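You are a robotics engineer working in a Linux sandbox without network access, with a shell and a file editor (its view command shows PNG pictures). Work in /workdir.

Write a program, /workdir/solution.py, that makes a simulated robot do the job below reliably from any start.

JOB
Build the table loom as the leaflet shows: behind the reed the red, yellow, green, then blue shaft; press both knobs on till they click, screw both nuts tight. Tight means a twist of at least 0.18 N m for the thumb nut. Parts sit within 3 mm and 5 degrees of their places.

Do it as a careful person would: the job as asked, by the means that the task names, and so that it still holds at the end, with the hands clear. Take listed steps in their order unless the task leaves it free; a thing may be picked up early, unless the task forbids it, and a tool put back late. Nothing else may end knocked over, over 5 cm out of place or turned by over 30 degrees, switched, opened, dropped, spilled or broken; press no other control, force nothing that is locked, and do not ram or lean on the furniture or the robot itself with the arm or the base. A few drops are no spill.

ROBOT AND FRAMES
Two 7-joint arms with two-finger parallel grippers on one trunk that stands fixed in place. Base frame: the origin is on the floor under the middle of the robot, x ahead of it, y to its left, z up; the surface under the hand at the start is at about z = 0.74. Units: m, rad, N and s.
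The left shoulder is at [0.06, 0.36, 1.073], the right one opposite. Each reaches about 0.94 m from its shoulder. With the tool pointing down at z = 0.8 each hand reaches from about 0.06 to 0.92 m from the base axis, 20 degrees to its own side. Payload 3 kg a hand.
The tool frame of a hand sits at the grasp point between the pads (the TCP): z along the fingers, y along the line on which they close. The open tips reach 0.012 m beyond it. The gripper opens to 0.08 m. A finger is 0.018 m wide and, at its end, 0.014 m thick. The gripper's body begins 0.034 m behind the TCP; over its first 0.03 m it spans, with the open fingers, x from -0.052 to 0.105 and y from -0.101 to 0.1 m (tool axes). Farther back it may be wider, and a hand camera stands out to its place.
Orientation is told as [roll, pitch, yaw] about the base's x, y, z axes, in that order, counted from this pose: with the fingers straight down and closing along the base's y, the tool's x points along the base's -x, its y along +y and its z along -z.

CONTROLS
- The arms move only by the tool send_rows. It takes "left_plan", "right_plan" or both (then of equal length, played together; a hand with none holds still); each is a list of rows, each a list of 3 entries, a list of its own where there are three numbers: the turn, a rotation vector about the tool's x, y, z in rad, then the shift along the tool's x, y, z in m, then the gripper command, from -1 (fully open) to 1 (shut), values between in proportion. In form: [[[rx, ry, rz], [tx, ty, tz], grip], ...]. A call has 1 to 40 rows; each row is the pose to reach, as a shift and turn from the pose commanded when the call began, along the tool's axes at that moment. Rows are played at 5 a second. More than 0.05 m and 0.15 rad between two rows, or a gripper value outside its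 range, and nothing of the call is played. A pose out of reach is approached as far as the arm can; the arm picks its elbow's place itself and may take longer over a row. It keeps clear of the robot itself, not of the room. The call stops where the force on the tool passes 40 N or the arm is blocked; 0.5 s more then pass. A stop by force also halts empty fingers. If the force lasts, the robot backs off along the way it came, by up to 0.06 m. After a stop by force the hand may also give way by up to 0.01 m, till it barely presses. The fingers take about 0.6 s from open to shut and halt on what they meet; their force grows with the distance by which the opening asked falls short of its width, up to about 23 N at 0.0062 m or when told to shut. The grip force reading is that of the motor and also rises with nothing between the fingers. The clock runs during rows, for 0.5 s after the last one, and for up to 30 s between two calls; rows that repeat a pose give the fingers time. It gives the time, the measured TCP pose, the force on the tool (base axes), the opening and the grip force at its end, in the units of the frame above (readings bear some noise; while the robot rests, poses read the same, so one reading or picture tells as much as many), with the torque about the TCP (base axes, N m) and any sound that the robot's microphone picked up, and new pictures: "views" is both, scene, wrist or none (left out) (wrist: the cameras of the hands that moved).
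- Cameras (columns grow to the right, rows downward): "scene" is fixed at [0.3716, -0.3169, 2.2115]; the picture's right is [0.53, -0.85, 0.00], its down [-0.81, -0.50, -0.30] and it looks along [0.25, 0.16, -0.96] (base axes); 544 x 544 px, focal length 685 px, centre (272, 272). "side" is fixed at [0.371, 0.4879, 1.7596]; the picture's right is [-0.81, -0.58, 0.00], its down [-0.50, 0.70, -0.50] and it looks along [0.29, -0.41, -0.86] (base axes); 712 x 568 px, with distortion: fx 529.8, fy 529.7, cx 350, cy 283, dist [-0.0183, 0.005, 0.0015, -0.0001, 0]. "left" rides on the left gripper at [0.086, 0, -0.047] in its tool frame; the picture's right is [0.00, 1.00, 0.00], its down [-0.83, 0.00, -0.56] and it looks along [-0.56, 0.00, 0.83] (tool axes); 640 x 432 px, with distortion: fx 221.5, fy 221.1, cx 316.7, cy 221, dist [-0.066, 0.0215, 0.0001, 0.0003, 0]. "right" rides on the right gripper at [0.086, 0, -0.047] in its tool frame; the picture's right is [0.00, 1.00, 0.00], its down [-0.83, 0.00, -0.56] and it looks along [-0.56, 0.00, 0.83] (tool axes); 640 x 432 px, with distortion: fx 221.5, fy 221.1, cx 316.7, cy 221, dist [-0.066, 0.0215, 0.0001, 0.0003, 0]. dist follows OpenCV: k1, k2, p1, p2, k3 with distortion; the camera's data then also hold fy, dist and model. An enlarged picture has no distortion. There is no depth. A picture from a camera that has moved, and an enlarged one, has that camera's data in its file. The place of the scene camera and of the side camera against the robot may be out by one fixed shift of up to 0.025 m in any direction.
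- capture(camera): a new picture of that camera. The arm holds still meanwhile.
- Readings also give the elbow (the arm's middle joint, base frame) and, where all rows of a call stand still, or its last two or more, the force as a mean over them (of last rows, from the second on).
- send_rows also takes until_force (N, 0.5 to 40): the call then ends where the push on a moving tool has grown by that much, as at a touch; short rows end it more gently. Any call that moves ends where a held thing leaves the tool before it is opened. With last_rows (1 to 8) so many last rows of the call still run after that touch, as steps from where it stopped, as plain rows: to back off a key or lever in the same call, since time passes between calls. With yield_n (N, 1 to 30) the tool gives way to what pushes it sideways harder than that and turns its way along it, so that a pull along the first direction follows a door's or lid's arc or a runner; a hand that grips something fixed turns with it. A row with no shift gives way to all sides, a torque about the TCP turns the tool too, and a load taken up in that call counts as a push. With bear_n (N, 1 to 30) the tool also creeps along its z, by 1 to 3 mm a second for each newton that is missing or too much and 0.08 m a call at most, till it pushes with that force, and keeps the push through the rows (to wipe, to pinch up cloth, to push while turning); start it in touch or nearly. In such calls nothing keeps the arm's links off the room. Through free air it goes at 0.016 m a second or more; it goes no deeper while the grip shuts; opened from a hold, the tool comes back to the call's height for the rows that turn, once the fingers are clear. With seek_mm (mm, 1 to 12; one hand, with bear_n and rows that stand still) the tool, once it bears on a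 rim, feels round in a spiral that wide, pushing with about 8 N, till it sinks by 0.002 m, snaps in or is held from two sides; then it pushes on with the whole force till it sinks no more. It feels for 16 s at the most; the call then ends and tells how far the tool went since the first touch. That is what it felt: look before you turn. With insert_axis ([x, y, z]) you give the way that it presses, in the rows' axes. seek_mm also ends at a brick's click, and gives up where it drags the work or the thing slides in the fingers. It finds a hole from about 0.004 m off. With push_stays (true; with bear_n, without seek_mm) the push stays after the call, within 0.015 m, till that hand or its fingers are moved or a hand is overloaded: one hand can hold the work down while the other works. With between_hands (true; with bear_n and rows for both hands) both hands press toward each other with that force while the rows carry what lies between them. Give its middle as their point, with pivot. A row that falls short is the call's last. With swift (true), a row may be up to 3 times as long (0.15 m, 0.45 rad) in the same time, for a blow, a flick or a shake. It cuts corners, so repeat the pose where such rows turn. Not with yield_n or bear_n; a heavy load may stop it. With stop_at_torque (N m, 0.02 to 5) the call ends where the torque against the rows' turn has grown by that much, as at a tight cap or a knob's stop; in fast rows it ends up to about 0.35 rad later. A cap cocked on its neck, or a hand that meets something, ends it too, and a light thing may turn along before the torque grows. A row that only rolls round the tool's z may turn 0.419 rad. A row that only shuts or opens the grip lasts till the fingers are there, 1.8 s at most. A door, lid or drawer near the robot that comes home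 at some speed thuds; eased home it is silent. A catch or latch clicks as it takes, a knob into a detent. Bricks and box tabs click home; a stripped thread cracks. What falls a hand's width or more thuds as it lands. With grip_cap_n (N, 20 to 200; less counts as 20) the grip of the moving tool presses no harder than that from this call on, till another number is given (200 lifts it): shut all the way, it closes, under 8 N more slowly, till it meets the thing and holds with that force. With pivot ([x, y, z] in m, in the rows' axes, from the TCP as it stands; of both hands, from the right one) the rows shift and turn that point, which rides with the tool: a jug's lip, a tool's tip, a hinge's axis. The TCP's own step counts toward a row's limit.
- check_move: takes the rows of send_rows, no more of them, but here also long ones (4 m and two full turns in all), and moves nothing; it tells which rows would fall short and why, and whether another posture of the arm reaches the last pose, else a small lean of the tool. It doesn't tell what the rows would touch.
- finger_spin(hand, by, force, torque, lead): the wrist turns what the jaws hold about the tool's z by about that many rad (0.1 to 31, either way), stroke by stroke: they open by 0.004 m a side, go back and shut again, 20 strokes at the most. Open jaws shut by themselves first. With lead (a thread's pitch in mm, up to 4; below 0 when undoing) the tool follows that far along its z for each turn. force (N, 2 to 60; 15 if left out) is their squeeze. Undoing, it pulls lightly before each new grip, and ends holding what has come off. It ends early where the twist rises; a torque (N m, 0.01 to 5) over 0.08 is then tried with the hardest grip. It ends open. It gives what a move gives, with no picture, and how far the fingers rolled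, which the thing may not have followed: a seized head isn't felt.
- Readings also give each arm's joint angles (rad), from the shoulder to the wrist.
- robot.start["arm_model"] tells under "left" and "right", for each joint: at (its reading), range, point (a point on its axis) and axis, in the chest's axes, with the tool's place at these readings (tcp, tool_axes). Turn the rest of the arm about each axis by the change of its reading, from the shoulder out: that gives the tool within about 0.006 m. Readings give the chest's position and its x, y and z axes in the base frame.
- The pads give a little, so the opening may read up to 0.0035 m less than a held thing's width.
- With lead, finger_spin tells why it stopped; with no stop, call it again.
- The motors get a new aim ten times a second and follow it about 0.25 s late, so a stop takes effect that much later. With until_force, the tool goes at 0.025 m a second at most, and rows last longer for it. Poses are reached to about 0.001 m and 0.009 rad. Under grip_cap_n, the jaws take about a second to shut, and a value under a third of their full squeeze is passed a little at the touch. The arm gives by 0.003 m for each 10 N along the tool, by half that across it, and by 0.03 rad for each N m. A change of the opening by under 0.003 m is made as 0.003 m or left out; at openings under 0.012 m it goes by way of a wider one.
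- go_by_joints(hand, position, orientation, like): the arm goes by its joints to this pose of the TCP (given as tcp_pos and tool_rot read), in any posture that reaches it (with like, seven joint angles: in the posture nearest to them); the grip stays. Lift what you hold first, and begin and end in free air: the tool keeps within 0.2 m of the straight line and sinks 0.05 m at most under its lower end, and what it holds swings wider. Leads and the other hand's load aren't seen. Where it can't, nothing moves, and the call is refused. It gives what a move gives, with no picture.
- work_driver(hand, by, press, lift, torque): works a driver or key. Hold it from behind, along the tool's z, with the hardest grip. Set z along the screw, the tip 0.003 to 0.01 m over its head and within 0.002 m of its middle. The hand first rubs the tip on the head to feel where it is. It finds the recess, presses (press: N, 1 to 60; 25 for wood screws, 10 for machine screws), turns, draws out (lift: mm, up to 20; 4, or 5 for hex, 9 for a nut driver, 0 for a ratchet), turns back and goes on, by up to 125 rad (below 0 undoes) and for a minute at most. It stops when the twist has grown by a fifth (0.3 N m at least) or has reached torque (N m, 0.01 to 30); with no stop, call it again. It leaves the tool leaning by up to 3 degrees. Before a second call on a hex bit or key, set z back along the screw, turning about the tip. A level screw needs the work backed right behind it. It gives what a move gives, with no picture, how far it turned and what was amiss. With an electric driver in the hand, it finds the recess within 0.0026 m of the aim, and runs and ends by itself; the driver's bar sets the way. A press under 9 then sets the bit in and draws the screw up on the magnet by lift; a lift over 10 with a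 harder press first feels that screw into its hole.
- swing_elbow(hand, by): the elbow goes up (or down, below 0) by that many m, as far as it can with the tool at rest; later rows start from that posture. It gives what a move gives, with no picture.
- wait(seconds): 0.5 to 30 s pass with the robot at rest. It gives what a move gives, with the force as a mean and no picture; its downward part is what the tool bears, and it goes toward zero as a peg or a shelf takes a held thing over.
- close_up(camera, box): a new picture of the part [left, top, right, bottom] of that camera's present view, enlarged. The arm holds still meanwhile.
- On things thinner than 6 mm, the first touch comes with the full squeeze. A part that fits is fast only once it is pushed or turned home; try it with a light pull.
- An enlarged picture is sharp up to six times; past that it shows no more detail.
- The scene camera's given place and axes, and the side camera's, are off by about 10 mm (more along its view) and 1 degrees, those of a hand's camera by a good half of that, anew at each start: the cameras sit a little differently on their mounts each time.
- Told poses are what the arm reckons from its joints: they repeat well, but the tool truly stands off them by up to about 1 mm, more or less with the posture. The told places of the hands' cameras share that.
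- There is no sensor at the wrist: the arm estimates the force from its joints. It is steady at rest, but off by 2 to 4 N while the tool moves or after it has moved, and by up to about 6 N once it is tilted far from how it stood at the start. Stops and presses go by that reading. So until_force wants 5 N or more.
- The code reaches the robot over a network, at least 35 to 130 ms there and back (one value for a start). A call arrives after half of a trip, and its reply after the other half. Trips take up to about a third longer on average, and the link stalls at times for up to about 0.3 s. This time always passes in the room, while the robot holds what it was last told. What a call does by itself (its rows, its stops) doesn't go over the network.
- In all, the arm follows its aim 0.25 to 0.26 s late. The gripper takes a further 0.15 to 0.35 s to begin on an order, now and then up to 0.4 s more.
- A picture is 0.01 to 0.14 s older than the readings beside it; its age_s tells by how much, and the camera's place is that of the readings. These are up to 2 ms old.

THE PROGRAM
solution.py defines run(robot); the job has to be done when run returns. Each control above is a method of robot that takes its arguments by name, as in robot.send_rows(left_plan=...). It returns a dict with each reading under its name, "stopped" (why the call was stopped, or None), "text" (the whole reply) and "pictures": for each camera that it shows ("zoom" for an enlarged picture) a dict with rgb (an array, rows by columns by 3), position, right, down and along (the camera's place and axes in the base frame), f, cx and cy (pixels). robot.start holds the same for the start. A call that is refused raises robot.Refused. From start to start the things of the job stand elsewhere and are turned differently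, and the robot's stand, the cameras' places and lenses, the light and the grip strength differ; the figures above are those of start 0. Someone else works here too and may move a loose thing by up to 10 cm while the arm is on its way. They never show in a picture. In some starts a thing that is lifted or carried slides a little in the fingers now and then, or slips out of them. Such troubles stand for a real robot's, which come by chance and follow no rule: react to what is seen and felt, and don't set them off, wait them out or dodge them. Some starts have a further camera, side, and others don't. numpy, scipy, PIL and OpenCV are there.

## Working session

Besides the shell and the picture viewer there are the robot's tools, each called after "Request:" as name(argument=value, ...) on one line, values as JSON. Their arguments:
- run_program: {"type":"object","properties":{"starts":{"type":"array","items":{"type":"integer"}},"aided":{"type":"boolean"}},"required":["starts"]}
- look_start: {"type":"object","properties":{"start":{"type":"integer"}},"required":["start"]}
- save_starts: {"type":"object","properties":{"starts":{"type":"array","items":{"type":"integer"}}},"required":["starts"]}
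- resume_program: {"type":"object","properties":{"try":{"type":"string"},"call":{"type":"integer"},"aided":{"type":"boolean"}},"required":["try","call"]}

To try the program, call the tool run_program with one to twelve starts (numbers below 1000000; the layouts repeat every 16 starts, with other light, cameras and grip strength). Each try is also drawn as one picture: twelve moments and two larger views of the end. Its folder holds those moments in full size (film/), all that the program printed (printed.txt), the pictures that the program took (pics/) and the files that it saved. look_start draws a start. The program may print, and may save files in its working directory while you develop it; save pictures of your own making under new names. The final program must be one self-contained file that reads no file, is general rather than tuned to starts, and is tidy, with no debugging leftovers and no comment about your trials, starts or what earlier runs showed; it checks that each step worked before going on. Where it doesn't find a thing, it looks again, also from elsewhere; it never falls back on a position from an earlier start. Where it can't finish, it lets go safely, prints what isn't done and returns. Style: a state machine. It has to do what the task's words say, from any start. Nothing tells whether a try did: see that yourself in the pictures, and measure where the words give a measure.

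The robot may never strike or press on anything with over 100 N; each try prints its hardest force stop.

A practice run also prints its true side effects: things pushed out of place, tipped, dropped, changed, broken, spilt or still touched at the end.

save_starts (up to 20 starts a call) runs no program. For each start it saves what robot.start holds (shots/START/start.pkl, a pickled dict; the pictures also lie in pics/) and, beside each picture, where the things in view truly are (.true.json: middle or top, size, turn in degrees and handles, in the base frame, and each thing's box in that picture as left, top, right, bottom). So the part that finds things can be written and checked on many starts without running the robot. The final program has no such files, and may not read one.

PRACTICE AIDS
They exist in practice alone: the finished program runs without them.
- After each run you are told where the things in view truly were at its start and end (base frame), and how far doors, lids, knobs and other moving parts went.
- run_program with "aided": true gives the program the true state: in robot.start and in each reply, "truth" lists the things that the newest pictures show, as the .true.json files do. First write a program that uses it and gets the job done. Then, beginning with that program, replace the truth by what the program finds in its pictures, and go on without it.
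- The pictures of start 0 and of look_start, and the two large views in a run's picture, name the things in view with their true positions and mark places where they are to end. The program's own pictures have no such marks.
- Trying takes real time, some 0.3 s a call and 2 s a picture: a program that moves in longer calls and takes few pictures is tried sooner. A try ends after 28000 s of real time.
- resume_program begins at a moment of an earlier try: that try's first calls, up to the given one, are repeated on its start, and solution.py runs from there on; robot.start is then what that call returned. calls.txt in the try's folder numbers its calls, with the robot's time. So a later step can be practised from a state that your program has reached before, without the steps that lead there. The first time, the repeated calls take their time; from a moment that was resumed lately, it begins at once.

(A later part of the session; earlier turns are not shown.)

```bash
cd /workdir && cat src/50_bench.py src/60_plan.py
```

```text
# ---------------------------------------------------------------- the loom and the bench

FRAME = ("side", "beam", "post", "top")


class Seat:
    """A place in the loom, in mm in the base's frame, for a kind of part.

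    depth is the way from the first possible touch to the place; hosts name the seats that carry it.
    """

    def __init__(self, name, kind, at, depth, hosts=(), yaw=0, pitch=0, drop=0):
        self.name, self.kind, self.hosts = name, kind, hosts
        self.pose = upright(*np.array(at) * MM, yaw * DEG) @ turn(y=pitch * DEG)
        self.depth, self.drop = depth * MM, drop * MM
        self.part = None


def leaflet():
    """The steps of the leaflet in their order; the seats within one step may be filled in any order."""
    ends = (("left", -1), ("right", 1))
    sides, posts = ("left side", "right side"), ("left post", "right post")
    rollers = (("cloth", -92), ("warp", 92))
    return [
        [Seat(end + " side", "side", (113 * s, 0, 10), 16, yaw=90) for end, s in ends],
        [Seat(use + " roller", use + " roller", (0, y, 79), 36, sides) for use, y in rollers],
        [Seat(use + " knob", "knob", (123, y, 79), 19, (use + " roller",), pitch=90) for use, y in rollers],
        [Seat(end + " beam", "beam", (0, y, 94), 10, sides) for end, y in (("front", -132), ("back", 132))],
        [Seat(end + " post", "post", (87 * s, 14, 10), 16, yaw=90 * s) for end, s in ends],
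        *[[Seat(paint + " shaft", paint + " shaft", (0, 24 * k - 22, 62), 114, posts)] for k, paint in enumerate(SHAFT_ORDER)],
        [Seat("castle top", "castle top", (0, 14, 176), 28, posts)],
        [Seat(end + " nut", "nut", (91 * s, 14, 192), 12, (end + " post",), drop=6) for end, s in ends],
        [Seat("reed", "reed", (0, -58, 10), 16, drop=10.5)],
        [Seat("reed cap", "reed cap", (0, -58, 135), 10, ("reed",))],
    ]


class Part:
    """One part of the loom, loose or in its seat."""

    def __init__(self, name, pose):
        self.name, self.kind, self.pose = name, KINDS[name], pose
        self.shape, self.grasp = self.kind.shape, GRASPS[self.kind.form]
        self.seat, self.place = None, None


class Bench:
    """What is known of the table and of the things on it."""

    def __init__(self, bounds, base):
        self.bounds = bounds
        (front, right), (_, left) = bounds / MM
        self.table = Shape([block((front, 2000), (right, left), (TABLE_Z / MM - 100, TABLE_Z / MM))]), np.eye(4)
        self.base = Part("base", base)
        self.base.place = np.eye(4)
        self.parts, self.stands = [self.base], []
        self.free = np.zeros([len(np.arange(low, high, GRAIN)) for low, high in bounds.T], bool)

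    def named(self, name):
        return [part for part in self.parts if part.name == name]

    def hosts(self, seat):
        return [part for part in self.parts if part.seat and part.seat.name in seat.hosts]

    def actual(self, seat, place):
        """Where a place in the base's frame is to be found, as the hosts of its seat stand."""
        moved = [inverse(self.base.pose) @ host.pose @ inverse(host.place) for host in self.hosts(seat)]
        if len(moved) == 2:
            mouth = apply(place, seat.depth * UP)
            touch = np.array([(host.place[0, 3], *mouth[1:]) for host in self.hosts(seat)])
            off = np.array([apply(change, point) for change, point in zip(moved, touch)]) - touch
            yaw = (off[1, 1] - off[0, 1]) / (touch[1, 0] - touch[0, 0])
            moved = [shift(*mouth + off.mean(0)) @ turn(z=yaw) @ shift(*-mouth)]
        return self.base.pose @ (moved or [np.eye(4)])[0] @ place

    def frame(self):
        """The base with the fitted parts that have next to no play in it."""
        return [self.base] + [part for part in self.parts if part.seat and part.kind.form in FRAME]

    def whole(self):
        return Group([(part.shape, part.place) for part in self.frame()])

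    def unfitted(self):
        return self.solids(self.base, *(part for part in self.parts if part.seat))

    def loose(self, name):
        return [part for part in self.named(name) if not part.seat]

    def lacking(self):
        return [name for name, kind in KINDS.items() if len(self.named(name)) < kind.count]

    def solids(self, *but):
        return [(part.shape, part.pose) for part in self.parts if part not in but] + self.stands

    def room(self, *but):
        return Room(self.solids(*but) + [self.table])

    def add(self, name, pose):
        part = Part(name, pose)
        self.parts.append(part)
        stand = STANDS.get(part.kind.form)
        if stand and all(apart(pose, known)[0] > 0.02 for _, known in self.stands):
            self.stands.append((stand, pose))
        return part

    def workplace(self):
        """Where the base has yet to go: square at the table's front, beside the stands. None once it is there."""
        yaw = np.sign(yaw_of(self.base.pose)) * np.pi / 2
        beside = max(apply(pose, shape.corners)[:, 1].max() for shape, pose in self.stands)
        goal = upright(self.bounds[0, 0] + 0.095, beside + 0.19, TABLE_Z, yaw)
        distance, angle = apart(self.base.pose, goal)
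        return None if any(part.seat for part in self.parts) or (distance < 0.018 and angle < 3 * DEG) else goal

    def foreseen(self, steps, part):
        """The bench as it will be when the turn of a part has come, and the seats that are open to it."""
        later, goal = copy.copy(self), self.workplace()
        later.parts = [known if known is part else copy.copy(known) for known in self.parts]
        later.base = later.parts[0]
        later.base.pose = self.base.pose if goal is None else goal
        for step in steps:
            seats = [seat for seat in step if seat.kind == part.name]
            if seats:
                return later, seats
            for seat in step:
                for other in later.loose(seat.kind)[:1]:
                    other.pose, other.seat = later.base.pose @ seat.pose, seat

    def move_base(self, pose):
        """The base is found at pose, and with it all that is fitted."""
        change = pose @ inverse(self.base.pose)
        for part in self.parts:
            if part.seat or part is self.base:
                part.pose = change @ part.pose

    def cells(self, solids, margin=0.0):
        """The cells of the table's map that lie under solids, or under the hull of each group of them."""
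        covered = np.zeros(self.free.shape, np.uint8)
        for group in solids:
            hull = cv2.convexHull(np.vstack([footprint(shape, pose, self.bounds[0]) for shape, pose in group]))
            cv2.fillConvexPoly(covered, hull, 1)
            cv2.polylines(covered, [hull], True, 1, 1 + 2 * int(margin / GRAIN))
        return covered > 0


# ---------------------------------------------------------------- choosing hand and grip

FINGER_ROOM = (0.009, 0.006, 0.0035)
BACK_OFF = 0.07
MOST_WINDING = 148 * DEG
AWKWARD = 4.0
DETOUR = 12.0


class Grasp:
    """How a form of part may be held: across its width, at a height and an offset along it (mm), with a tilt.

    Far offsets are not firm enough for fitting. Leans and rolls let the hand come at a slant to take the part.
    rooms are the gaps that the open fingers may keep; shortfall is by how much they may stop early.
    """

    def __init__(self, width, heights, offsets=(0,), tilts=(0,), leans=(0,), spins=2, rolls=(0,), places=(shift(),),
                 rooms=FINGER_ROOM, shortfall=2):
        self.width, self.leans, self.rooms, self.shortfall = width * MM, np.array(leans) * DEG, rooms, shortfall * MM
        self.spins = [turn(z=2 * np.pi * k / spins) for k in range(spins)]
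        self.rolls = [turn(x=roll * DEG) for roll in rolls]
        self.grips = []
        for (rank, height), offset, tilt in itertools.product(enumerate(heights), offsets, tilts):
            cost = 0.3 * rank + (offset / 30) ** 2 + (tilt / 25) ** 2
            for place, yaw in itertools.product(places, (0, np.pi)[:1 + (spins == 1)]):
                self.grips.append((cost, abs(offset) <= 40, place @ tool_at((offset * MM, 0, height * MM), yaw, tilt * DEG)))
        self.grips.sort(key=first)


def first(option):
    return option[0]


def both_ways(*values):
    return (0,) + tuple(sign * value for value in values for sign in (1, -1))


GRASPS = {
    "base": Grasp(36.6, (25.5, 28), both_ways(18, 32), both_ways(10, 20, 30), spins=1,
                  places=pair(lambda s: upright(0.1167 * s, 0.014, 0, 90 * DEG))),
    "side": Grasp(16, (88, 94), both_ways(15), both_ways(10, 20, 30, 38)),
    "post": Grasp(22, (157, 164), both_ways(14, 28, 40), both_ways(10, 20, 30, 40, 48), both_ways(8), spins=1),
    "beam": Grasp(16, (16, 19), both_ways(20, 40, 70, 95), both_ways(10, 20, 30)),
    "top": Grasp(44, (14.5, 17), both_ways(20, 40, 70), both_ways(10, 20, 30)),
    "cap": Grasp(22, (27, 28.5), both_ways(20, 40, 65), both_ways(10, 20, 30)),
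    "shaft": Grasp(6, (101, 104), (-12,), both_ways(10), both_ways(4, 8, 12, 16)),
    "reed": Grasp(8, (139,), both_ways(15, 30), both_ways(10), both_ways(6, 12, 16, 20, 24)),
    "roller": Grasp(31, (1, 2.5), both_ways(15), both_ways(10, 20), spins=1, rolls=both_ways(10, 12, 13, 14, 15, 16),
                    rooms=FINGER_ROOM + (0.001,), shortfall=7),
    "knob": Grasp(33, (17, 19), (0,), (0, 15, 30, 40, 45, 50), spins=24),
    "nut": Grasp(25, (14.5, 16.5), (0,), both_ways(15, 30), spins=12),
}


def raised(pose, height):
    return shift(z=height) @ pose


def backed(tool, way):
    return tool @ shift(z=-way)


def strain(arm, room, tools, opening):
    """What it costs to have the hand at all of these poses; infinite where it cannot be there."""
    slack = min(arm.slack(tool) for tool in tools)
    wound = abs(arm.winding(tools[0])[0])
    slant = np.arccos(min(1, -tools[0][2, 2]))
    if slack < 0 or wound > MOST_WINDING or slant > 56 * DEG:
        return np.inf
    cost = 2 * np.exp(-slack / 0.015) + (wound / MOST_WINDING) ** 6 + slant ** 2
    for pose in arm.shunned:
        distance, angle = apart(pose, tools[0])
        cost += 6 * np.exp(-(distance / 0.15) ** 2 - (angle / 0.3) ** 2)
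    hand = hand_boxes(opening)
    for wanted, placed in ((0.002, [(hand, tool) for tool in tools]), (0.004, [(np.array(HAND_BODY), tools[0])]),
                           (0.01, [arm.limb(tools[0])])):
        gap = 5 * wanted
        for boxes, pose in placed:
            gap = room.gap(boxes, pose, gap)
            if gap < 0:
                return np.inf
        cost += 3 * np.exp(-gap / wanted)
    return cost


class Move:
    """One hand takes a part by a grip and brings it to a goal: a seat or a free spot."""

    def __init__(self, cost, arm, part, grip, taking, goal):
        self.cost, self.arm, self.part, self.grip, self.goal = cost, arm, part, grip, goal
        self.spin, self.lean, self.opening = taking
        self.origin = part.pose
        self.seat, self.place = None, None
        self.attempts, self.retries, self.turns, self.proven = 0, 0, 0.0, False

    def tool(self):
        return taking_tool(self.origin, self.grip, self.spin, self.lean)

    def fill(self):
        """Takes the part to be in its seat."""
        self.part.pose, self.part.seat, self.part.place, self.seat.part = self.goal, self.seat, self.place, self.part


def taking_tool(pose, grip, spin, lean):
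    """The tool's pose on a standing part. With a lean the fingers pinch it at a slant, and deeper, as it will sag."""
    return pose @ spin @ shift(*grip[:3, 3] - 0.035 * lean ** 2 * UP) @ turn(x=lean) @ shift(*-grip[:3, 3]) @ grip


def best_taking(arm, bench, part, pose, grip):
    """The cheapest way to take a part that stands at pose: its cost, and spin, lean and opening."""
    grasp, best = part.grasp, (np.inf, None)
    others, holding = bench.room(part), hand_boxes(grasp.width)
    for spin in (spin @ roll for spin in grasp.spins for roll in grasp.rolls):
        room = None
        for lean in grasp.leans:
            tool = taking_tool(pose, grip, spin, lean)
            tools, lifted = [tool, backed(tool, 0.02), backed(tool, 0.045)], raised(tool, 0.02)
            if (lean / 0.15) ** 2 > best[0] or any(arm.slack(t) < 0 for t in tools + [lifted]):
                continue
            if others.gap(holding, lifted, 0.002) < 0.002:
                continue
            room = room or Room(bench.solids(part) + [bench.table, (part.shape, pose @ spin)])
            for spare in grasp.rooms:
                opening = grasp.width + 2 * spare + 0.024 * abs(np.sin(lean))
                cost = strain(arm, room, tools, opening) + (lean / 0.15) ** 2
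                if cost < best[0]:
                    best = cost, (spin, lean, opening)
    return best


def best_putting(arm, bench, part, goal, grip, seat=None):
    """The cheapest way to put a held part at goal: its cost, and the goal as the part is to be turned."""
    grasp, best = part.grasp, (np.inf, None)
    if seat and part.name == "nut" and grip[2, 2] > -0.999:
        return best
    if seat and part.name == "knob" and goal[1, 2] * arm.sign < 0:
        return best
    room, (drop, depth) = bench.room(part), (seat.drop, seat.depth) if seat else (0, 0.01)
    for spin in grasp.spins:
        tools = [goal @ spin @ shift(z=way) @ grip for way in (drop, (drop + depth) / 2, depth + 0.01)]
        cost = strain(arm, room, tools + [backed(tools[0], 0.03)], grasp.width + 2 * grasp.rooms[-1])
        if cost < best[0]:
            best = cost, goal @ spin
    return best


# An option is a tuple of cost, hand, grip and what has been worked out for it. Lists of options are sorted by cost.

def holds(arms, part, any_grip=False):
    return [(cost, arm, grip, None) for cost, firm, grip in part.grasp.grips if firm or any_grip for arm in arms]


def worked_out(options, work):
    """The options for which work(hand, grip) finds a way, with the cost of that way added."""
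    ways = [(cost, arm, grip, *work(arm, grip)) for cost, arm, grip, _ in options]
    return sorted(((cost + extra, arm, grip, way) for cost, arm, grip, extra, way in ways if extra < np.inf), key=first)


def cheapest(options, work):
    """The option that costs least together with the way that work finds for it: that cost, the option and the way."""
    best = np.inf, None, None
    for option in options:
        if option[0] >= best[0]:
            break
        extra, way = work(*option[1:3])
        best = min(best, (option[0] + extra, option, way), key=first)
    return best


def taker(bench, part, pose):
    return lambda arm, grip: best_taking(arm, bench, part, pose, grip)


def putter(bench, part, goal, seat=None):
    return lambda arm, grip: best_putting(arm, bench, part, goal, grip, seat)


def ways_to_seat(arms, bench, part, seat):
    return worked_out(holds(arms, part), putter(bench, part, bench.base.pose @ seat.pose, seat))


def best_move(bench, part, puttings):
    """The move for the cheapest way to put a part by which it can also be taken, or None."""
    cost, option, taking = cheapest(puttings, taker(bench, part, part.pose))
    return option and Move(cost, option[1], part, option[2], taking, option[3])


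def viewpoint(arm, room, part, tool):
    """A pose behind the one that takes a part, from which the camera sees the part's near end."""
    behind = backed(tool, BACK_OFF)
    ends = apply(part.pose, part.shape.bounds * (1, 0, 0) + part.shape.bounds[1, 2] * UP)
    for notch in range(6):
        pose = arm.drawn_in(shift(*0.012 * notch * behind[:3, 0] * (1 - UP)) @ behind @ turn(y=6 * DEG * notch))
        seen = apply(inverse(pose @ arm.lens), ends)
        if np.all(seen[:, 1] > -0.75 * seen[:, 2]) and strain(arm, room, [pose], arm.opening) < np.inf:
            return pose
    return arm.drawn_in(behind)


def vantages(arm, room, mouth):
    """Poses of the tool on one level: over the mouth of a seat, then where the camera sees past the load."""
    part, spots = arm.load, [(0, 0)]
    if not part.kind.round:
        eye = (inverse(arm.held) @ arm.lens)[:3, 3]
        along = np.sign(eye[0]) * (min(part.shape.bounds[1, 0], 0.115) + 0.02 - abs(eye[0]))
        half, top = part.shape.bounds[1, 1:]
        aside = np.clip(half * (eye[2] + 0.035) / (eye[2] - top) + 0.015, 0.045, 0.075)
        spots += [(along, side * aside) for side in (-1, 1)]
    hand = hand_boxes(arm.width)
    for level in np.arange(0.035, 0.2, 0.015):
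        tools = [arm.drawn_in(mouth @ shift(*spot, level) @ inverse(arm.held)) for spot in spots]
        way = arm.through(tools[0], tools[1:] + tools[:1], step=0.015)
        if all(min(room.gap(hand, tool), room.gap(part.shape.filled, tool @ arm.held)) > 0.012 for tool in way):
            break
    return tools


def backing_tool(arm, bench, roller):
    """Where shut fingers stand against the short end of a roller's axle."""
    end = upright(*apply(roller.pose, np.array([-0.123, 0, 0])), yaw_of(bench.base.pose))
    tools = [end @ turn(x=lean) @ turn(y=-5 * DEG) @ tool_at((-0.009, 0, 0.003), yaw)
             for yaw in (0, np.pi) for lean in np.array(both_ways(10, 20, 30)) * DEG]
    room = bench.room()
    return min(tools, key=lambda tool: strain(arm, room, [shift(*-0.005 * end[:3, 0]) @ tool], SHUT))


def spots_to_park(bench, later, part):
    """Upright poses on the table that have room around them now and on a later bench, nearest to the part first."""
    grain, margin = 0.03, 0.022
    taken = [[solid] for solid in bench.solids(part) + later.solids(part)]
    blocked = ~bench.free | bench.cells(taken + [[(b.base.shape, b.base.pose) for b in (bench, later)]], margin)
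    blocked[:5], blocked[:, :10], blocked[:, -10:] = True, True, True
    front, right = bench.bounds[0] + (0.012 + part.shape.bounds[1, 1], 0.0)
    yaws = [0] if part.kind.round else np.arange(0, np.pi * (1 + part.kind.flips), np.pi / 4)
    poses = [upright(x, y, TABLE_Z, yaw) for x in np.arange(front, 0.9, grain)
             for y in np.arange(right, bench.bounds[1, 1], grain) for yaw in yaws]
    for pose in sorted(poses, key=lambda pose: np.linalg.norm(pose[:3, 3] - part.pose[:3, 3])):
        corners = apply(pose, part.shape.corners)[:, :2]
        if np.all((corners > bench.bounds[0]) & (corners < bench.bounds[1])):
            if not (bench.cells([[(part.shape, pose)]]) & blocked).any():
                yield pose


def parking_move(bench, later, part, takings, onward):
    """A move to a free spot from which, on the later bench, one of the onward options can follow; or None."""
    best, found = None, 0
    for spot in spots_to_park(bench, later, part):
        cost, option, goal = cheapest(takings, putter(bench, part, spot))
        prospect = cheapest(onward, taker(later, part, spot))[0] if option else np.inf
        if prospect < DETOUR + AWKWARD:
            cost += prospect + 4 * apart(spot, part.pose)[0]
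            if not best or cost < best.cost:
                best = Move(cost, option[1], part, option[2], option[3], goal)
            found += 1 if prospect < DETOUR else 0.2
            if found >= 10:
                break
    return best


def resting_place(arm, bench, origin):
    """Where a hand can set its load down: where it came from, else in another stand or on the table."""
    part = arm.load
    stands = [pose for shape, pose in bench.stands if shape is STANDS.get(part.kind.form)]
    free = [pose for pose in stands if all(apart(pose, other.pose)[0] > 0.02 for other in bench.parts)]
    for goal in itertools.chain([origin], free, spots_to_park(bench, bench, part)):
        putting = best_putting(arm, bench, part, goal, inverse(arm.held))[1]
        if putting is not None:
            return putting
    return origin


def clearing_move(arms, bench, steps):
    """Parks a part that lies in the way of the base, or that would be hard to take when its turn comes."""
    base, goal = bench.base, bench.workplace()
    swept = bench.cells([] if goal is None else [[(base.shape, base.pose), (base.shape, goal)]], 0.008)
    for part in bench.parts:
        if part is base or part.seat or part.kind.form in STANDS:
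            continue
        later, seats = bench.foreseen(steps, part)
        in_way = (bench.cells([[(part.shape, part.pose)]]) & swept).any()
        cost = np.inf if in_way else cheapest(holds(arms, part), taker(later, part, part.pose))[0]
        if cost > AWKWARD:
            takings = worked_out(holds(arms, part, any_grip=True), taker(bench, part, part.pose))
            if takings and takings[0][0] < cost - 2:
                onward = [option for seat in seats for option in ways_to_seat(arms, later, part, seat)]
                onward += [(DETOUR + option[0], *option[1:]) for option in holds(arms, part)]
                move = parking_move(bench, later, part, takings, sorted(onward, key=first))
                if move:
                    return move
    return None


def drawing_move(arms, bench):
    """The move that draws the base to where the hands reach all of the loom; None once it is there."""
    base, goal = bench.base, bench.workplace()
    return None if goal is None else best_move(bench, base, worked_out(holds(arms, base), putter(bench, base, goal)))


def fitting_move(arms, bench, seats):
    """A move for the hardest of the seats that a part can go to directly, else to a spot on the way; or None."""
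    direct, relays = [], []
    for seat in seats:
        parts = bench.loose(seat.kind)
        options = ways_to_seat(arms, bench, parts[0], seat) if parts else []
        moves = [move for move in (best_move(bench, part, options) for part in parts) if move]
        for move in sorted(moves, key=lambda move: move.cost)[:1]:
            move.seat, move.place = seat, inverse(bench.base.pose) @ move.goal
            direct.append(move)
        relays += [(part, options) for part in parts if options and part.kind.form not in STANDS]
    if direct:
        return max(direct, key=lambda move: move.cost)
    for part, options in relays:
        takings = worked_out(holds(arms, part, any_grip=True), taker(bench, part, part.pose))
        move = parking_move(bench, bench, part, takings, options)
        if move:
            return move
    return None
```

```bash
cd /workdir && cat src/70_hands.py
```

```text
# ---------------------------------------------------------------- moving about and looking

CARRY_ROOM = 0.03
LOOKOUT = 1.04
SURE = 0.45


def patch(y, half, xs=(0.45, 1.05)):
    """The corners of a strip across the table."""
    return [(x, y + side * half, TABLE_Z) for x in xs for side in (-1, 1)]


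class Hands:
    """Both arms at the bench: their ways through free air and what their cameras find."""

    def __init__(self, robot):
        self.robot = robot
        self.arms = [Arm(robot, name) for name in HANDS]
        self.arms[0].other, self.arms[1].other = self.arms[::-1]
        self.bench, self.lost = None, None

    def route(self, arm, goal):
        """The lowest way up, across and down that keeps hand and load clear of the known things."""
        if not self.bench:
            return [goal]
        room, hand = self.bench.room(arm.load), hand_boxes(arm.width)

        def gap(tool):
            gaps = [room.gap(hand, tool), room.gap(*arm.limb(tool))]
            if arm.load:
                gaps.append(room.gap(arm.load.shape.filled, tool @ arm.held))
            return min(gaps)

        start, best = arm.pose, (-np.inf, None)
        ends = gap(start), gap(goal)
        for level in min(start[2, 3], goal[2, 3]) + np.arange(0, 0.42, 0.03):
            tops = [arm.drawn_in(raised(end, max(0, level - end[2, 3]))) for end in (start, goal)]
            legs = ((start, tops[0], ends[0]), (*tops, CARRY_ROOM), (tops[1], goal, ends[1]))
            lack = min(gap(tool) - min(needed, CARRY_ROOM) for a, b, needed in legs
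                       for tool in arm.between(a, b, step=0.02))
            if lack > best[0] + 0.001:
                best = lack, tops + [goal]
            if lack > -0.002:
                break
        return best[1]

    def travel(self, arm, goal):
        """Takes a hand to a pose in free air, after sending the other one out of the way."""
        idle = arm.other
        if apart(idle.pose, idle.home)[0] > 0.05:
            self.cross(idle, idle.home)
        self.cross(arm, goal)

    def cross(self, arm, goal):
        if apart(arm.pose, goal)[0] < 0.03 and apart(arm.pose, goal)[1] < 0.1:
            stopped = arm.go(goal, step=0.015)
        else:
            stopped = arm.go(*self.route(arm, goal), step=0.035 if arm.load else 0.045)
        distance, angle = apart(arm.pose, goal)
        if stopped or distance > 0.01 or angle > 0.08:
            arm.shunned.append(goal)
            raise Setback(f"the {arm.name} hand did not get to its place: {stopped or 'out of reach'}")

    def squeeze(self, arm, way):
        """Moves one hand by a short way and the other by as much against it. Returns the force between them."""
        goals = {arm: shift(*way) @ arm.aim, arm.other: shift(*-way) @ arm.other.aim}
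        plans = [hand.plan([goal] * 2) for hand, goal in goals.items()]
        reply = self.robot.send_rows(**plans[0], **plans[1])
        for hand, goal in goals.items():
            hand.read(reply)
            hand.aim = hand.pose if reply["stopped"] else goal
        return (arm.other.force - arm.force) @ unit(way) / 2

    def look_from_above(self, y, half=0.2):
        """A view straight down on a strip of the table, by the nearer hand."""
        arm = self.arms[int(y < 0)]
        self.travel(arm, arm.drawn_in(tool_at((0.72, y, 1.16), np.pi, 28 * DEG)))
        return arm.look(patch(y, half))

    def look_from_front(self, y, half=0.22):
        arm = self.arms[int(y < 0)]
        self.travel(arm, arm.drawn_in(tool_at((0.6, y, 1.13))))
        return arm.look(patch(y, half))

    def look_over(self, part):
        """Views of the loom and of one part in it, from above and from two sides."""
        base, (x, y, _) = self.bench.base, part.pose[:3, 3]
        arm, views = self.arms[int(y < base.pose[1, 3] + 0.05)], []
        for ahead, yaw in ((-0.02, 0), (0.02, np.pi)):
            self.travel(arm, arm.drawn_in(tool_at((x + ahead, y, 1.03), yaw * -arm.sign)))
            views += [arm.look(apply(base.pose @ shift(z=0.08), 1.1 * base.shape.corners))]
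            views += [] if part is base else self.study(arm, part.shape, part.pose)
        return views

    def look_around(self, point, half=0.17):
        """Views of what lies about a point, from three sides."""
        arm = max(self.arms, key=lambda arm: arm.slack(tool_at((*point[:2], LOOKOUT))))
        wound, yaw = arm.winding(tool_at((*point[:2], LOOKOUT)))
        views = []
        for third in (-1, 0, 1):
            tool = tool_at((*point[:2], LOOKOUT), yaw - wound + third * 115 * DEG) @ shift(0.05)
            self.travel(arm, arm.drawn_in(tool))
            views.append(arm.look(around((*point[:2], TABLE_Z), half) * (1 - UP) + TABLE_Z * UP))
        return views

    def find_table(self, aside):
        """Looks over the table with both cameras. Returns its bounds and about where the base lies."""
        views = []
        for arm in self.arms:
            y = 0.25 * arm.sign + aside
            self.cross(arm, tool_at((0.6, y, 1.13)))
            wide = arm.look(patch(y, 0.7))
            arm.white = wide.white = table_white(wide)
            views += [wide, arm.look(patch(y, 0.22))]
        bounds = table_bounds(views)
        return bounds, rough_place(views, KINDS["base"], bounds)

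    def calibrate(self, arm, base):
        """Learns how a camera sits on its hand by looking at the base from four sides. Returns the base's pose."""
        shape, s, views = SHAPES["base"], arm.sign, []
        corners = apply(base @ shift(z=0.02), shape.corners * 1.08)
        for x, y, z, yaw, tilt in ((-0.14, -0.03, 1.0, 60, 0), (-0.1, 0, 1.0, 0, 0), (-0.1, 0.04, 1.0, -90, 0),
                                   (-0.09, 0.02, 1.02, -175, 22)):
            self.travel(arm, arm.drawn_in(tool_at((base[0, 3] + x, base[1, 3] + y * s, z), yaw * s * DEG, tilt * DEG)))
            views.append(arm.look(corners))
        for _ in range(2):
            fits = [(np.eye(4), base @ turn(z=flip)) for flip in (0, np.pi)]
            for _ in range(3):
                fits = [calibrate(views, shape, *fit[:2]) for fit in fits]
            mount, pose, merit = max(fits, key=lambda fit: fit[2])
            note("calibrate", str([round(fit[2], 2) for fit in fits]), mount, pose)
            if merit > 0.72:
                arm.mount = mount
                return pose
            base = rough_place(views, KINDS["base"], base[:2, 3] + [[-0.12], [0.12]])
            if base is None:
                break
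        raise Setback(f"the {arm.name} camera does not make out the base")

    def sweep(self, bounds, aside=0.0):
        """Views of the whole table from above and from the front."""
        right, left = bounds[:, 1] + (0.26, -0.16)
        ys = np.linspace(left, right, 5) + aside
        views = []
        for strip in (ys[ys >= 0], ys[ys < 0][::-1]):
            views += [self.look_from_above(y) for y in strip[::-1]]
            views += [self.look_from_front(y) for y in strip[::2]]
        return views

    def spot(self, views, name, bounds=None):
        """Enters in the bench those parts of a kind that it lacks and that the views show."""
        bench, kind = self.bench, KINDS[name]
        if len(bench.named(name)) < kind.count:
            for merit, pose in candidates(views, kind, bench.bounds if bounds is None else bounds, bench.solids()):
                fixed = [solid for solid in bench.solids() if solid[0] is not STANDS.get(kind.form)]
                clear = Room(fixed).gap(kind.shape.filled, pose) > -0.006
                if merit > SURE and clear and len(bench.named(name)) < kind.count:
                    bench.add(name, pose)
        return len(bench.named(name)) == kind.count

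    def find_base(self, views):
        """Looks for the base, with what is fitted in it, about where it was. Tells whether it is found."""
        bench, base = self.bench, self.bench.base
        wide = base.pose[:2, 3] + np.array([[-1], [1]]) * (0.12 + base.kind.margin)
        room = np.ones(plan_view(views[0], views[0].tone, wide, 0)[1].shape, bool)
        guesses = [base.pose] + [pose for view in views for _, pose in propose(view, base.kind, wide, room, 2)]
        fits = []
        for guess in guesses:
            guess = guess @ turn(z=np.pi * (guess[:3, 0] @ base.pose[:3, 0] < 0))
            fits.append(settle(views, bench.whole(), guess, standing(base.shape, 0.008), bench.unfitted()))
        pose, merit = max(fits, key=lambda fit: fit[1])
        note("found base", merit, inverse(base.pose) @ pose, views, [(base.shape, pose)])
        if merit > SURE:
            bench.move_base(pose)
        return merit > SURE

    def study(self, arm, shape, pose):
        """Views of a solid: the whole of it and, where it is long, each end enlarged."""
        views = [arm.look(apply(pose, shape.corners + 0.012 * np.sign(shape.corners - shape.bounds.mean(0))))]
        if shape.bounds[1, 0] > 0.05:
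            for end in shape.bounds[:, 0]:
                near = np.c_[np.clip(shape.corners[:, 0], end - 0.06, end + 0.06), shape.corners[:, 1:]]
                views.append(arm.look(apply(pose, near)))
        return views

    def feel(self, arm, hanging=False):
        """Measures how the load sits between the fingers. Returns how well it is seen.

        A thin plate that hangs free may also lean towards one finger.
        """
        part, pose, best = arm.load, arm.pose @ arm.held, (None, -1)
        views, others, pivot = self.study(arm, part.shape, pose), self.bench.solids(part), inverse(arm.held)[:3, 3]
        for view in views:
            view.load = []
        if hanging and part.grasp.width < 0.01:
            pose = settle(views, part.shape, pose, np.array([0.001, 0.0003, 0.001, 0.06, 0.01, 0.003]), others, pivot)[0]
        for play in (0.0005, 0.003, 0.009):
            spread = np.array([play, 0.0003, play, 0.002, 10 * play * (part.name != "nut"), 0.003 * (not part.kind.round)])
            fit = settle(views, part.shape, pose, spread, others, pivot)
            best = fit if fit[1] > best[1] + 0.03 else best
        note("held", best[1], inverse(arm.pose @ arm.held) @ best[0] if best[1] else None)
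        if best[1] > SURE:
            arm.held = inverse(arm.pose) @ best[0]
        part.pose = arm.pose @ arm.held
        return best[1]

    def gauge(self, views, seat):
        """Measures where the base and the hosts of a seat stand."""
        bench, base = self.bench, self.bench.base
        loads = [arm.load for arm in self.arms]
        spread = np.array([0.004, 0.004, 0.001, 0.003, 0.003, 0.02])
        pose, merit = settle(views, bench.whole(), base.pose, spread, bench.solids(*bench.frame(), *loads))
        note("base", merit, inverse(base.pose) @ pose)
        if merit < SURE:
            self.lost = base
            raise Setback("the loom is not where it was")
        bench.move_base(pose)
        for host in bench.hosts(seat):
            spread = np.array([0.0025 if host.kind.form == "roller" else 0.0005, 0.0005, 0.0003, 0.012, 0.002, 0.004])
            pose, seen = settle(views, host.shape, base.pose @ host.place, spread, bench.solids(host, *loads))
            note("host", seen, inverse(base.pose @ host.place) @ pose)
            host.pose = pose if seen > SURE else host.pose

    def examine(self, views, part):
        """Measures a fitted part. Returns its pose, if it is seen, and whether that is in its place."""
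        bench, best = self.bench, (None, SURE)
        goal = bench.actual(part.seat, part.place)
        for play in (0.001, 0.003, 0.008):
            spread = np.array([play, 0.001, play, 0.012, 0.02, 0.006])
            if part.kind.round:
                spread = np.array([0.001, 0.001, play, 0.003, 0.003, 0])
            fit = settle(views, part.shape, goal, spread, bench.solids(part))
            best = fit if fit[1] > best[1] + 0.1 else best
            if best[1] > 0.7:
                break
        pose = best[0]
        note("examine", part.seat.name, best[1], None if pose is None else inverse(goal) @ pose, views, [(part.shape, goal if pose is None else pose)])
        if pose is None:
            return None, False
        middle = part.shape.bounds.mean(0)
        off = np.abs(apply(inverse(goal) @ pose, middle) - middle)
        return pose, np.all(off < (0.006, 0.003, 0.003)) and apart(goal, pose)[1] < 3 * DEG
```

```bash
cd /workdir && cat src/90_machine.py
```

```text
# ---------------------------------------------------------------- the state machine

NUDGES = MM * np.array([(0, 0)] + sorted(itertools.product(both_ways(0.9, 1.8, 2.7, 3.6), both_ways(0.9, 1.8)),
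                                         key=lambda nudge: np.hypot(nudge[0], 1.7 * nudge[1]))[:31])
MOST_RETRIES, MOST_REPEATS, MOST_SETBACKS, MOST_MOVES = 2, 6, 40, 90
SINKING_FORCE = 11
THREAD_PITCH = 0.001
FEWEST_TURNS, MOST_TURNS = 4, 16
TIGHT, TIGHTER = 0.22, 0.3


class Builder(Hands):
    """Each state is a method that does one step, checks it and returns the name of the next state.

    A step that fails raises Setback, which leads to the state recover.
    """

    def __init__(self, robot):
        super().__init__(robot)
        self.steps = leaflet()
        self.move, self.moves = None, 0
        self.setbacks, self.doubts = [], []

    def run(self, state="survey"):
        while state != "done":
            try:
                state = getattr(self, state)()
            except (Setback, self.robot.Refused) as trouble:
                print("Setback:", trouble)
                self.setbacks.append(str(trouble))
                hopeless = self.setbacks.count(str(trouble)) > MOST_REPEATS or len(self.setbacks) > MOST_SETBACKS
                state = "give_up" if hopeless else "recover"

    @property
    def aside(self):
        """How far to shift the points of view, so that a second look differs from the first."""
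        return (0, 0.08, -0.08)[len(self.setbacks) % 3]

    def open_seats(self):
        return [[seat for seat in step if not seat.part] for step in self.steps if not all(seat.part for seat in step)]

    def at_hand(self):
        """Whether a part for the next step of the leaflet is known, if a step is left."""
        return all(any(self.bench.loose(seat.kind) for seat in step) for step in self.open_seats()[:1])

    def let_go(self, arm, opening):
        arm.load = None
        arm.jaws(opening)
        arm.go(arm.drawn_in(backed(arm.pose, BACK_OFF)), step=0.015)

    def set_down(self, arm, goal):
        """Lowers the load onto the table or into a stand; where it catches on the way, it tries spots nearby."""
        self.feel(arm, hanging=True)
        for nudge in NUDGES[:15]:
            tool = goal @ shift(*nudge) @ inverse(arm.held)
            arm.go(raised(tool, 0.018), step=0.01)
            arm.close_in(tool)
            note("down", inverse(goal) @ arm.pose @ arm.held, arm.force)
            if arm.point[2] - tool[2, 3] < 0.006:
                break
        arm.load.pose = goal

    # ---- finding things

    def survey(self):
        bounds, base = self.find_table(self.aside)
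        if base is None:
            raise Setback("the base is not in sight")
        for arm in self.arms[::-1]:
            base = self.calibrate(arm, base)
        views = self.sweep(bounds)
        bounds[0, 0] = table_bounds(views)[0, 0]
        self.bench = Bench(bounds, base)
        self.take_stock(views)
        if self.bench.lacking():
            self.take_stock(views + self.sweep(bounds, 0.08))
        return "choose"

    def take_stock(self, views):
        bench = self.bench
        for name in bench.lacking():
            self.spot(views, name)
        bench.free = bare(views, bench.bounds, TABLE_Z) | bench.cells([[solid] for solid in bench.solids()], 0.025)
        note("stock", bench.lacking(), views[:9], bench.solids())

    def search(self):
        bench, part = self.bench, self.lost
        if part:
            if part is not bench.base and part in bench.parts:
                bench.parts.remove(part)
            y = part.pose[1, 3] + self.aside
            views = [self.look_from_above(y), self.look_from_front(y)]
            if part is not bench.base:
                near = np.clip(part.pose[:2, 3] + [[-0.13], [0.13]], *bench.bounds)
                self.spot(views, part.name, near)
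                note("search", bench.lacking(), views, bench.solids())
            elif not self.find_base(views):
                raise Setback("the base is not in sight")
            self.lost = None
            if not bench.lacking():
                return "choose"
        self.take_stock(self.sweep(bench.bounds, self.aside))
        if not self.at_hand():
            raise Setback(f"no {self.open_seats()[0][0].kind} is in sight")
        return "choose"

    def choose(self):
        bench, steps = self.bench, self.open_seats()
        self.move, self.moves = None, self.moves + 1
        if self.moves > MOST_MOVES:
            return "give_up"
        if self.lost or not self.at_hand():
            return "search"
        if not steps:
            return "inspect"
        drawn = bench.workplace() is None
        self.move = (clearing_move(self.arms, bench, steps)
                     or (fitting_move(self.arms, bench, steps[0]) if drawn else drawing_move(self.arms, bench)))
        if not self.move:
            self.lost = next(part for seat in steps[0] for part in bench.loose(seat.kind)) if drawn else bench.base
            raise Setback(f"no hand can bring the {self.lost.name} to its place")
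        return "sight"

    # ---- fetching a part

    def sight(self):
        move, bench = self.move, self.bench
        arm, part = move.arm, move.part
        arm.opening = move.opening
        self.travel(arm, viewpoint(arm, bench.room(), part, move.tool()))
        views = self.study(arm, part.shape, part.pose)
        pose, merit = locate(views, part.kind, part.pose, bench.solids(part))
        note("sight", merit, inverse(part.pose) @ pose, views, [(part.shape, pose)])
        missing = f"the {part.name} is not where it was"
        if merit < SURE / (1 + (self.setbacks[-1:] == [missing])):
            self.lost = part
            raise Setback(missing)
        part.pose = move.origin = pose
        return "take"

    def take(self):
        move = self.move
        arm, part, tool = move.arm, move.part, move.tool()
        self.lost = part
        stopped = arm.go(backed(tool, 0.028), step=0.02, until_force=15) or arm.close_in(tool)
        if stopped and apart(arm.pose, tool)[0] > part.grasp.shortfall:
            raise Setback(f"the fingers met something on their way to the {part.name}")
        arm.jaws(SHUT)
        note("take", arm.width * 1e3, bool(stopped), inverse(tool) @ arm.pose, arm.force)
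        if not -0.0025 < arm.width - part.grasp.width < 0.0025 + 0.01 * abs(move.lean):
            arm.jaws(move.opening)
            raise Setback(f"the {part.name} is not between the fingers")
        slid = twist(untwist(inverse(tool) @ arm.pose) * (1, 0, 1, 0, 1, 0))
        self.lost, arm.load, arm.held = None, part, inverse(move.grip @ slid)
        return "draw" if part is self.bench.base else "carry"

    def draw(self):
        move = self.move
        arm, base = move.arm, move.part
        arm.held = inverse(arm.pose) @ base.pose
        stopped = arm.go(move.goal @ inverse(arm.held), step=0.008, until_force=25)
        note("draw", arm.width * 1e3, stopped, arm.force)
        base.pose, self.lost = arm.pose @ arm.held, base
        self.let_go(arm, move.opening)
        if stopped:
            raise Setback("the base has met something")
        return "search"

    def carry(self):
        move = self.move
        arm, part = move.arm, move.part
        arm.go(raised(arm.pose, 0.025), step=0.008)
        way = (move.seat.depth if move.seat else 0) + 0.012
        self.travel(arm, move.goal @ shift(z=way) @ move.grip)
        note("carry", arm.width * 1e3)
        return "park" if not move.seat else "brace" if part.name == "knob" else "aim"

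    def park(self):
        move = self.move
        self.set_down(move.arm, move.goal)
        self.let_go(move.arm, move.opening)
        return "choose"

    # ---- setting a part into its seat

    def aim(self):
        move, bench = self.move, self.bench
        arm, part, seat = move.arm, move.part, move.seat
        mouth, views = move.goal @ shift(z=seat.depth), []
        ends = part.shape.bounds[:, 0].clip(-0.11, 0.11) * (not part.kind.round)
        over, *aside = vantages(arm, bench.room(part), mouth)
        arm.go(over, step=0.025)
        if self.feel(arm, hanging=True) < SURE:
            raise Setback(f"the {part.name} hangs askew in the fingers")
        for tool in aside or [over]:
            arm.go(tool, step=0.025)
            views.append(arm.look(apply(bench.base.pose @ shift(z=0.05), 2 * bench.base.shape.corners)))
            views += [arm.look(apply(mouth, around((x, 0, 0), 0.035))) for x in np.unique(ends)]
        self.gauge(views, seat)
        note("aim", views, [(p.shape, p.pose) for p in bench.parts if p.place is not None])
        move.goal = bench.actual(seat, move.place)
        note("goal", inverse(bench.base.pose @ move.place) @ move.goal)
        arm.go(over, move.goal @ shift(z=seat.depth + 0.02) @ inverse(arm.held), step=0.025)
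        self.feel(arm, hanging=True)
        return "insert"

    def height(self):
        """How far the load still is from its place, along the axis of its seat."""
        arm = self.move.arm
        return (inverse(self.move.goal) @ arm.pose @ arm.held)[2, 3]

    def poise(self):
        """Holds the load just outside its seat; each further attempt tries another spot nearby."""
        move = self.move
        arm = move.arm
        if move.attempts == len(NUDGES):
            raise Setback(f"the {move.seat.name} does not go in")
        goal = move.goal @ shift(*NUDGES[move.attempts])
        move.attempts += 1
        if arm.go(goal @ shift(z=move.seat.depth + 0.003) @ inverse(arm.held), step=0.005, until_force=18):
            raise Setback(f"something is in the way of the {move.seat.name}")
        arm.centre(arm.held[:3, 3], goal)
        note("over", inverse(move.goal) @ arm.pose @ arm.held)

    def sway(self):
        """Rocks the load on its way into a pocket of the base, so that an end that catches slips off the rim."""
        move = self.move
        beats = np.arange(1, 25)
        ways = np.c_[2 * np.sin(beats * np.pi / 4), 0.9 * np.sin(beats * np.pi / 3), np.linspace(-1, -5, len(beats))] * MM
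        ways[:, 2] += move.seat.depth - self.height()
        move.arm.play([shift(*move.goal[:3, :3] @ way) @ move.arm.aim for way in ways], until_force=SINKING_FORCE)

    def withdraw(self):
        move = self.move
        move.arm.go(shift(*move.goal[:3, 2] * (move.seat.depth + 0.004 - self.height())) @ move.arm.pose, step=0.005)

    def sink(self, level):
        """Lowers the load along the seat's axis to a level above its place. Tells whether both of its ends follow."""
        move = self.move
        arm, part = move.arm, move.part
        arm.close_in(shift(*move.goal[:3, 2] * (level - 0.0005 - self.height())) @ arm.aim, SINKING_FORCE)
        self.feel(arm)
        ends = apply(inverse(move.goal) @ part.pose, part.shape.bounds * (1, 0, 0))[:, 2]
        note("sink", inverse(move.goal) @ part.pose, ends * 1e3, arm.force)
        return ends.max() - level < 0.0033 and np.ptp(ends) < 0.004

    def insert(self):
        move = self.move
        seat = move.seat
        self.poise()
        if move.attempts > 1 and not seat.hosts:
            self.sway()
        started = max(seat.depth - 0.006, seat.drop)
        if not self.sink(started) or (started > seat.drop + 0.001 and not self.sink(seat.drop)):
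            self.withdraw()
            return "aim" if move.attempts % 4 == 1 else "insert"
        return "screw" if move.part.name == "nut" else "release"

    # ---- screwing a nut on

    def spin(self, angle, torque):
        """Turns the nut and centres the fingers on it again. Tells whether its twist has reached the torque."""
        move = self.move
        arm = move.arm
        rolled, stopped = arm.spin(angle, THREAD_PITCH, torque)
        move.turns += rolled / (2 * np.pi)
        note("spin", rolled, stopped, inverse(move.goal) @ arm.pose @ arm.held, arm.width * 1e3)
        way = max(0, move.seat.drop - move.turns * THREAD_PITCH)
        arm.go(shift(*apply(move.goal, move.grip[:3, 3] + way * UP) - arm.point) @ arm.pose, step=0.005)
        return stopped

    def screw(self):
        move = self.move
        move.arm.load = None
        if move.turns > MOST_TURNS:
            self.doubts.append(f"the {move.seat.name} may not be tight")
            return "release"
        return "tighten" if self.spin(4 * np.pi, TIGHT) else "screw"

    def tighten(self):
        move = self.move
        self.spin(1.5, TIGHTER)
        if not self.spin(1.5, TIGHT):
            return "screw"
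        move.proven = move.turns > FEWEST_TURNS
        return "release"

    # ---- pressing a knob on

    def brace(self):
        move, bench = self.move, self.bench
        helper, (roller,) = move.arm.other, bench.hosts(move.seat)
        helper.opening = SHUT
        outward = -bench.base.pose[:3, 0]
        self.cross(helper, raised(shift(*0.012 * outward) @ backing_tool(helper, bench, roller), 0.08))
        views = [helper.look(apply(bench.base.pose, 2 * bench.base.shape.corners)),
                 helper.look(apply(roller.pose, roller.shape.corners))]
        self.gauge(views, move.seat)
        note("brace", views, [(p.shape, p.pose) for p in bench.parts if p.place is not None])
        tool = backing_tool(helper, bench, roller)
        helper.go(shift(*0.008 * outward) @ tool, step=0.02)
        helper.close_in(tool, 6)
        note("braced", inverse(tool) @ helper.pose, helper.force)
        return "align"

    def align(self):
        move, bench = self.move, self.bench
        arm, seat = move.arm, move.seat
        goal = bench.actual(seat, move.place)
        eye = (inverse(arm.held) @ arm.lens)[:2, 3]
        aside = -unit(eye) * max(np.linalg.norm(eye), 0.025)
        arm.go(goal @ shift(*aside, seat.depth + 0.01) @ inverse(arm.held), step=0.012)
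        self.feel(arm)
        views = [arm.look(apply(goal, around((0, 0, 0.01), 0.016)))]
        stub, merit = settle(views, STUB, goal, np.array([0.004, 0.004, 0.001, 0, 0, 0]))
        note("stub", merit, inverse(goal) @ stub, views, [(STUB, stub)])
        move.goal = stub if merit > SURE else goal
        return "press"

    def press(self):
        move = self.move
        arm, seat, inward = move.arm, move.seat, -move.goal[:3, 2]
        helper = arm.other
        self.poise()
        arm.told = ""
        arm.close_in(shift(*inward * (seat.depth + 0.001)) @ arm.aim, 6)
        force = 0
        for _ in range(24):
            if "snap" in arm.told or force > (34 if self.height() < 0.011 else 9):
                break
            force = self.squeeze(arm, 0.0015 * inward)
            note("push", inverse(move.goal) @ arm.pose @ arm.held, force, (arm.point - helper.point) @ inward * 1e3)
        if "snap" not in arm.told:
            self.squeeze(arm, -0.0003 * max(force, 1) * inward)
            self.withdraw()
            return "align"
        arm.load, move.proven = None, True
        move.fill()
        self.squeeze(arm, -0.0003 * max(force, 1) * inward)
        arm.jaws(0.042)
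        helper.go(shift(*inward * 0.012) @ helper.pose, step=0.01)
        self.cross(helper, helper.home)
        return "release"

    # ---- checking the work

    def release(self):
        move = self.move
        move.fill()
        self.let_go(move.arm, max(move.arm.width, move.part.grasp.width + 2 * FINGER_ROOM[-1]))
        return "choose" if move.proven else "check"

    def check(self):
        arm, part = self.move.arm, self.move.part
        if not self.examine(self.study(arm, part.shape, part.pose), part)[1]:
            return "recheck"
        part.pose = self.bench.actual(part.seat, part.place)
        return "choose"

    def recheck(self):
        part = self.move.part
        views = self.look_over(part)
        self.gauge(views, part.seat)
        pose, home = self.examine(views, part)
        if not home:
            name, part.seat.part, part.seat, part.place = part.seat.name, None, None, None
            part.pose, self.lost = (part.pose, part) if pose is None else (pose, None)
            raise Setback(f"the {name} does not sit in its place")
        part.pose = self.bench.actual(part.seat, part.place)
        return "choose"

    def inspect(self):
        bench = self.bench
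        views = self.look_over(bench.base)
        self.gauge(views, self.steps[0][0])
        for part in bench.parts:
            if part.seat:
                pose, home = self.examine(views, part)
                if home:
                    part.pose = pose
                elif pose is not None:
                    self.doubts.append(f"the {part.seat.name} looks out of its place")
        for arm in self.arms:
            self.cross(arm, arm.home)
        print("All steps of the leaflet are done" + "".join(", but " + doubt for doubt in self.doubts) + ".")
        return "done"

    # ---- after a setback

    def put_down(self, arm):
        """Sets a load down where it can be taken again."""
        move, part = self.move, arm.load
        if part is self.bench.base:
            part.pose, self.lost = arm.pose @ arm.held, part
        else:
            goal = resting_place(arm, self.bench, move.origin @ move.spin)
            self.travel(arm, raised(goal @ inverse(arm.held), 0.03))
            self.set_down(arm, goal)
            part.pose = goal @ inverse(move.spin)
        self.let_go(arm, move.opening)

    def clear_hands(self):
        """Empties both hands and takes them away from the work. Tells whether a lost load may lie in its seat."""
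        move, landed = self.move, False
        for arm in sorted(self.arms, key=lambda arm: arm.load is not None):
            if arm.bereft:
                part, arm.load = arm.load, None
                part.pose = arm.pose @ arm.held
                landed = move.seat and part.name != "knob" and np.linalg.norm((part.pose - move.goal)[:2, 3]) < 0.02
                self.lost = None if landed else part
            elif arm.load:
                self.put_down(arm)
            if apart(arm.pose, arm.home)[0] > 0.05:
                if arm.point[2] < 1.0:
                    arm.go(arm.drawn_in(backed(arm.pose, 0.04)), step=0.01)
                try:
                    self.cross(arm, arm.home)
                except Setback:
                    arm.unwind()
        return landed

    def recover(self):
        move = self.move
        if move and move.seat and move.arm.load and not move.arm.bereft:
            off = (inverse(move.goal) @ move.arm.pose @ move.arm.held)[:3, 3]
            if np.hypot(*off[:2]) < 0.01 and off[2] < move.seat.depth:
                self.withdraw()
            if move.retries < MOST_RETRIES and not self.lost:
                move.retries, move.attempts = move.retries + 1, 0
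                return "carry"
        if self.clear_hands():
            self.move.fill()
            return "recheck"
        return "choose" if self.bench else "survey"

    def give_up(self):
        try:
            self.clear_hands()
        except (Setback, self.robot.Refused) as trouble:
            print("The hands are not clear:", trouble)
        print("Not done:", ", ".join(seat.name for step in self.open_seats() for seat in step) or "the last look")
        return "done"


def run(robot):
    Builder(robot).run()
```

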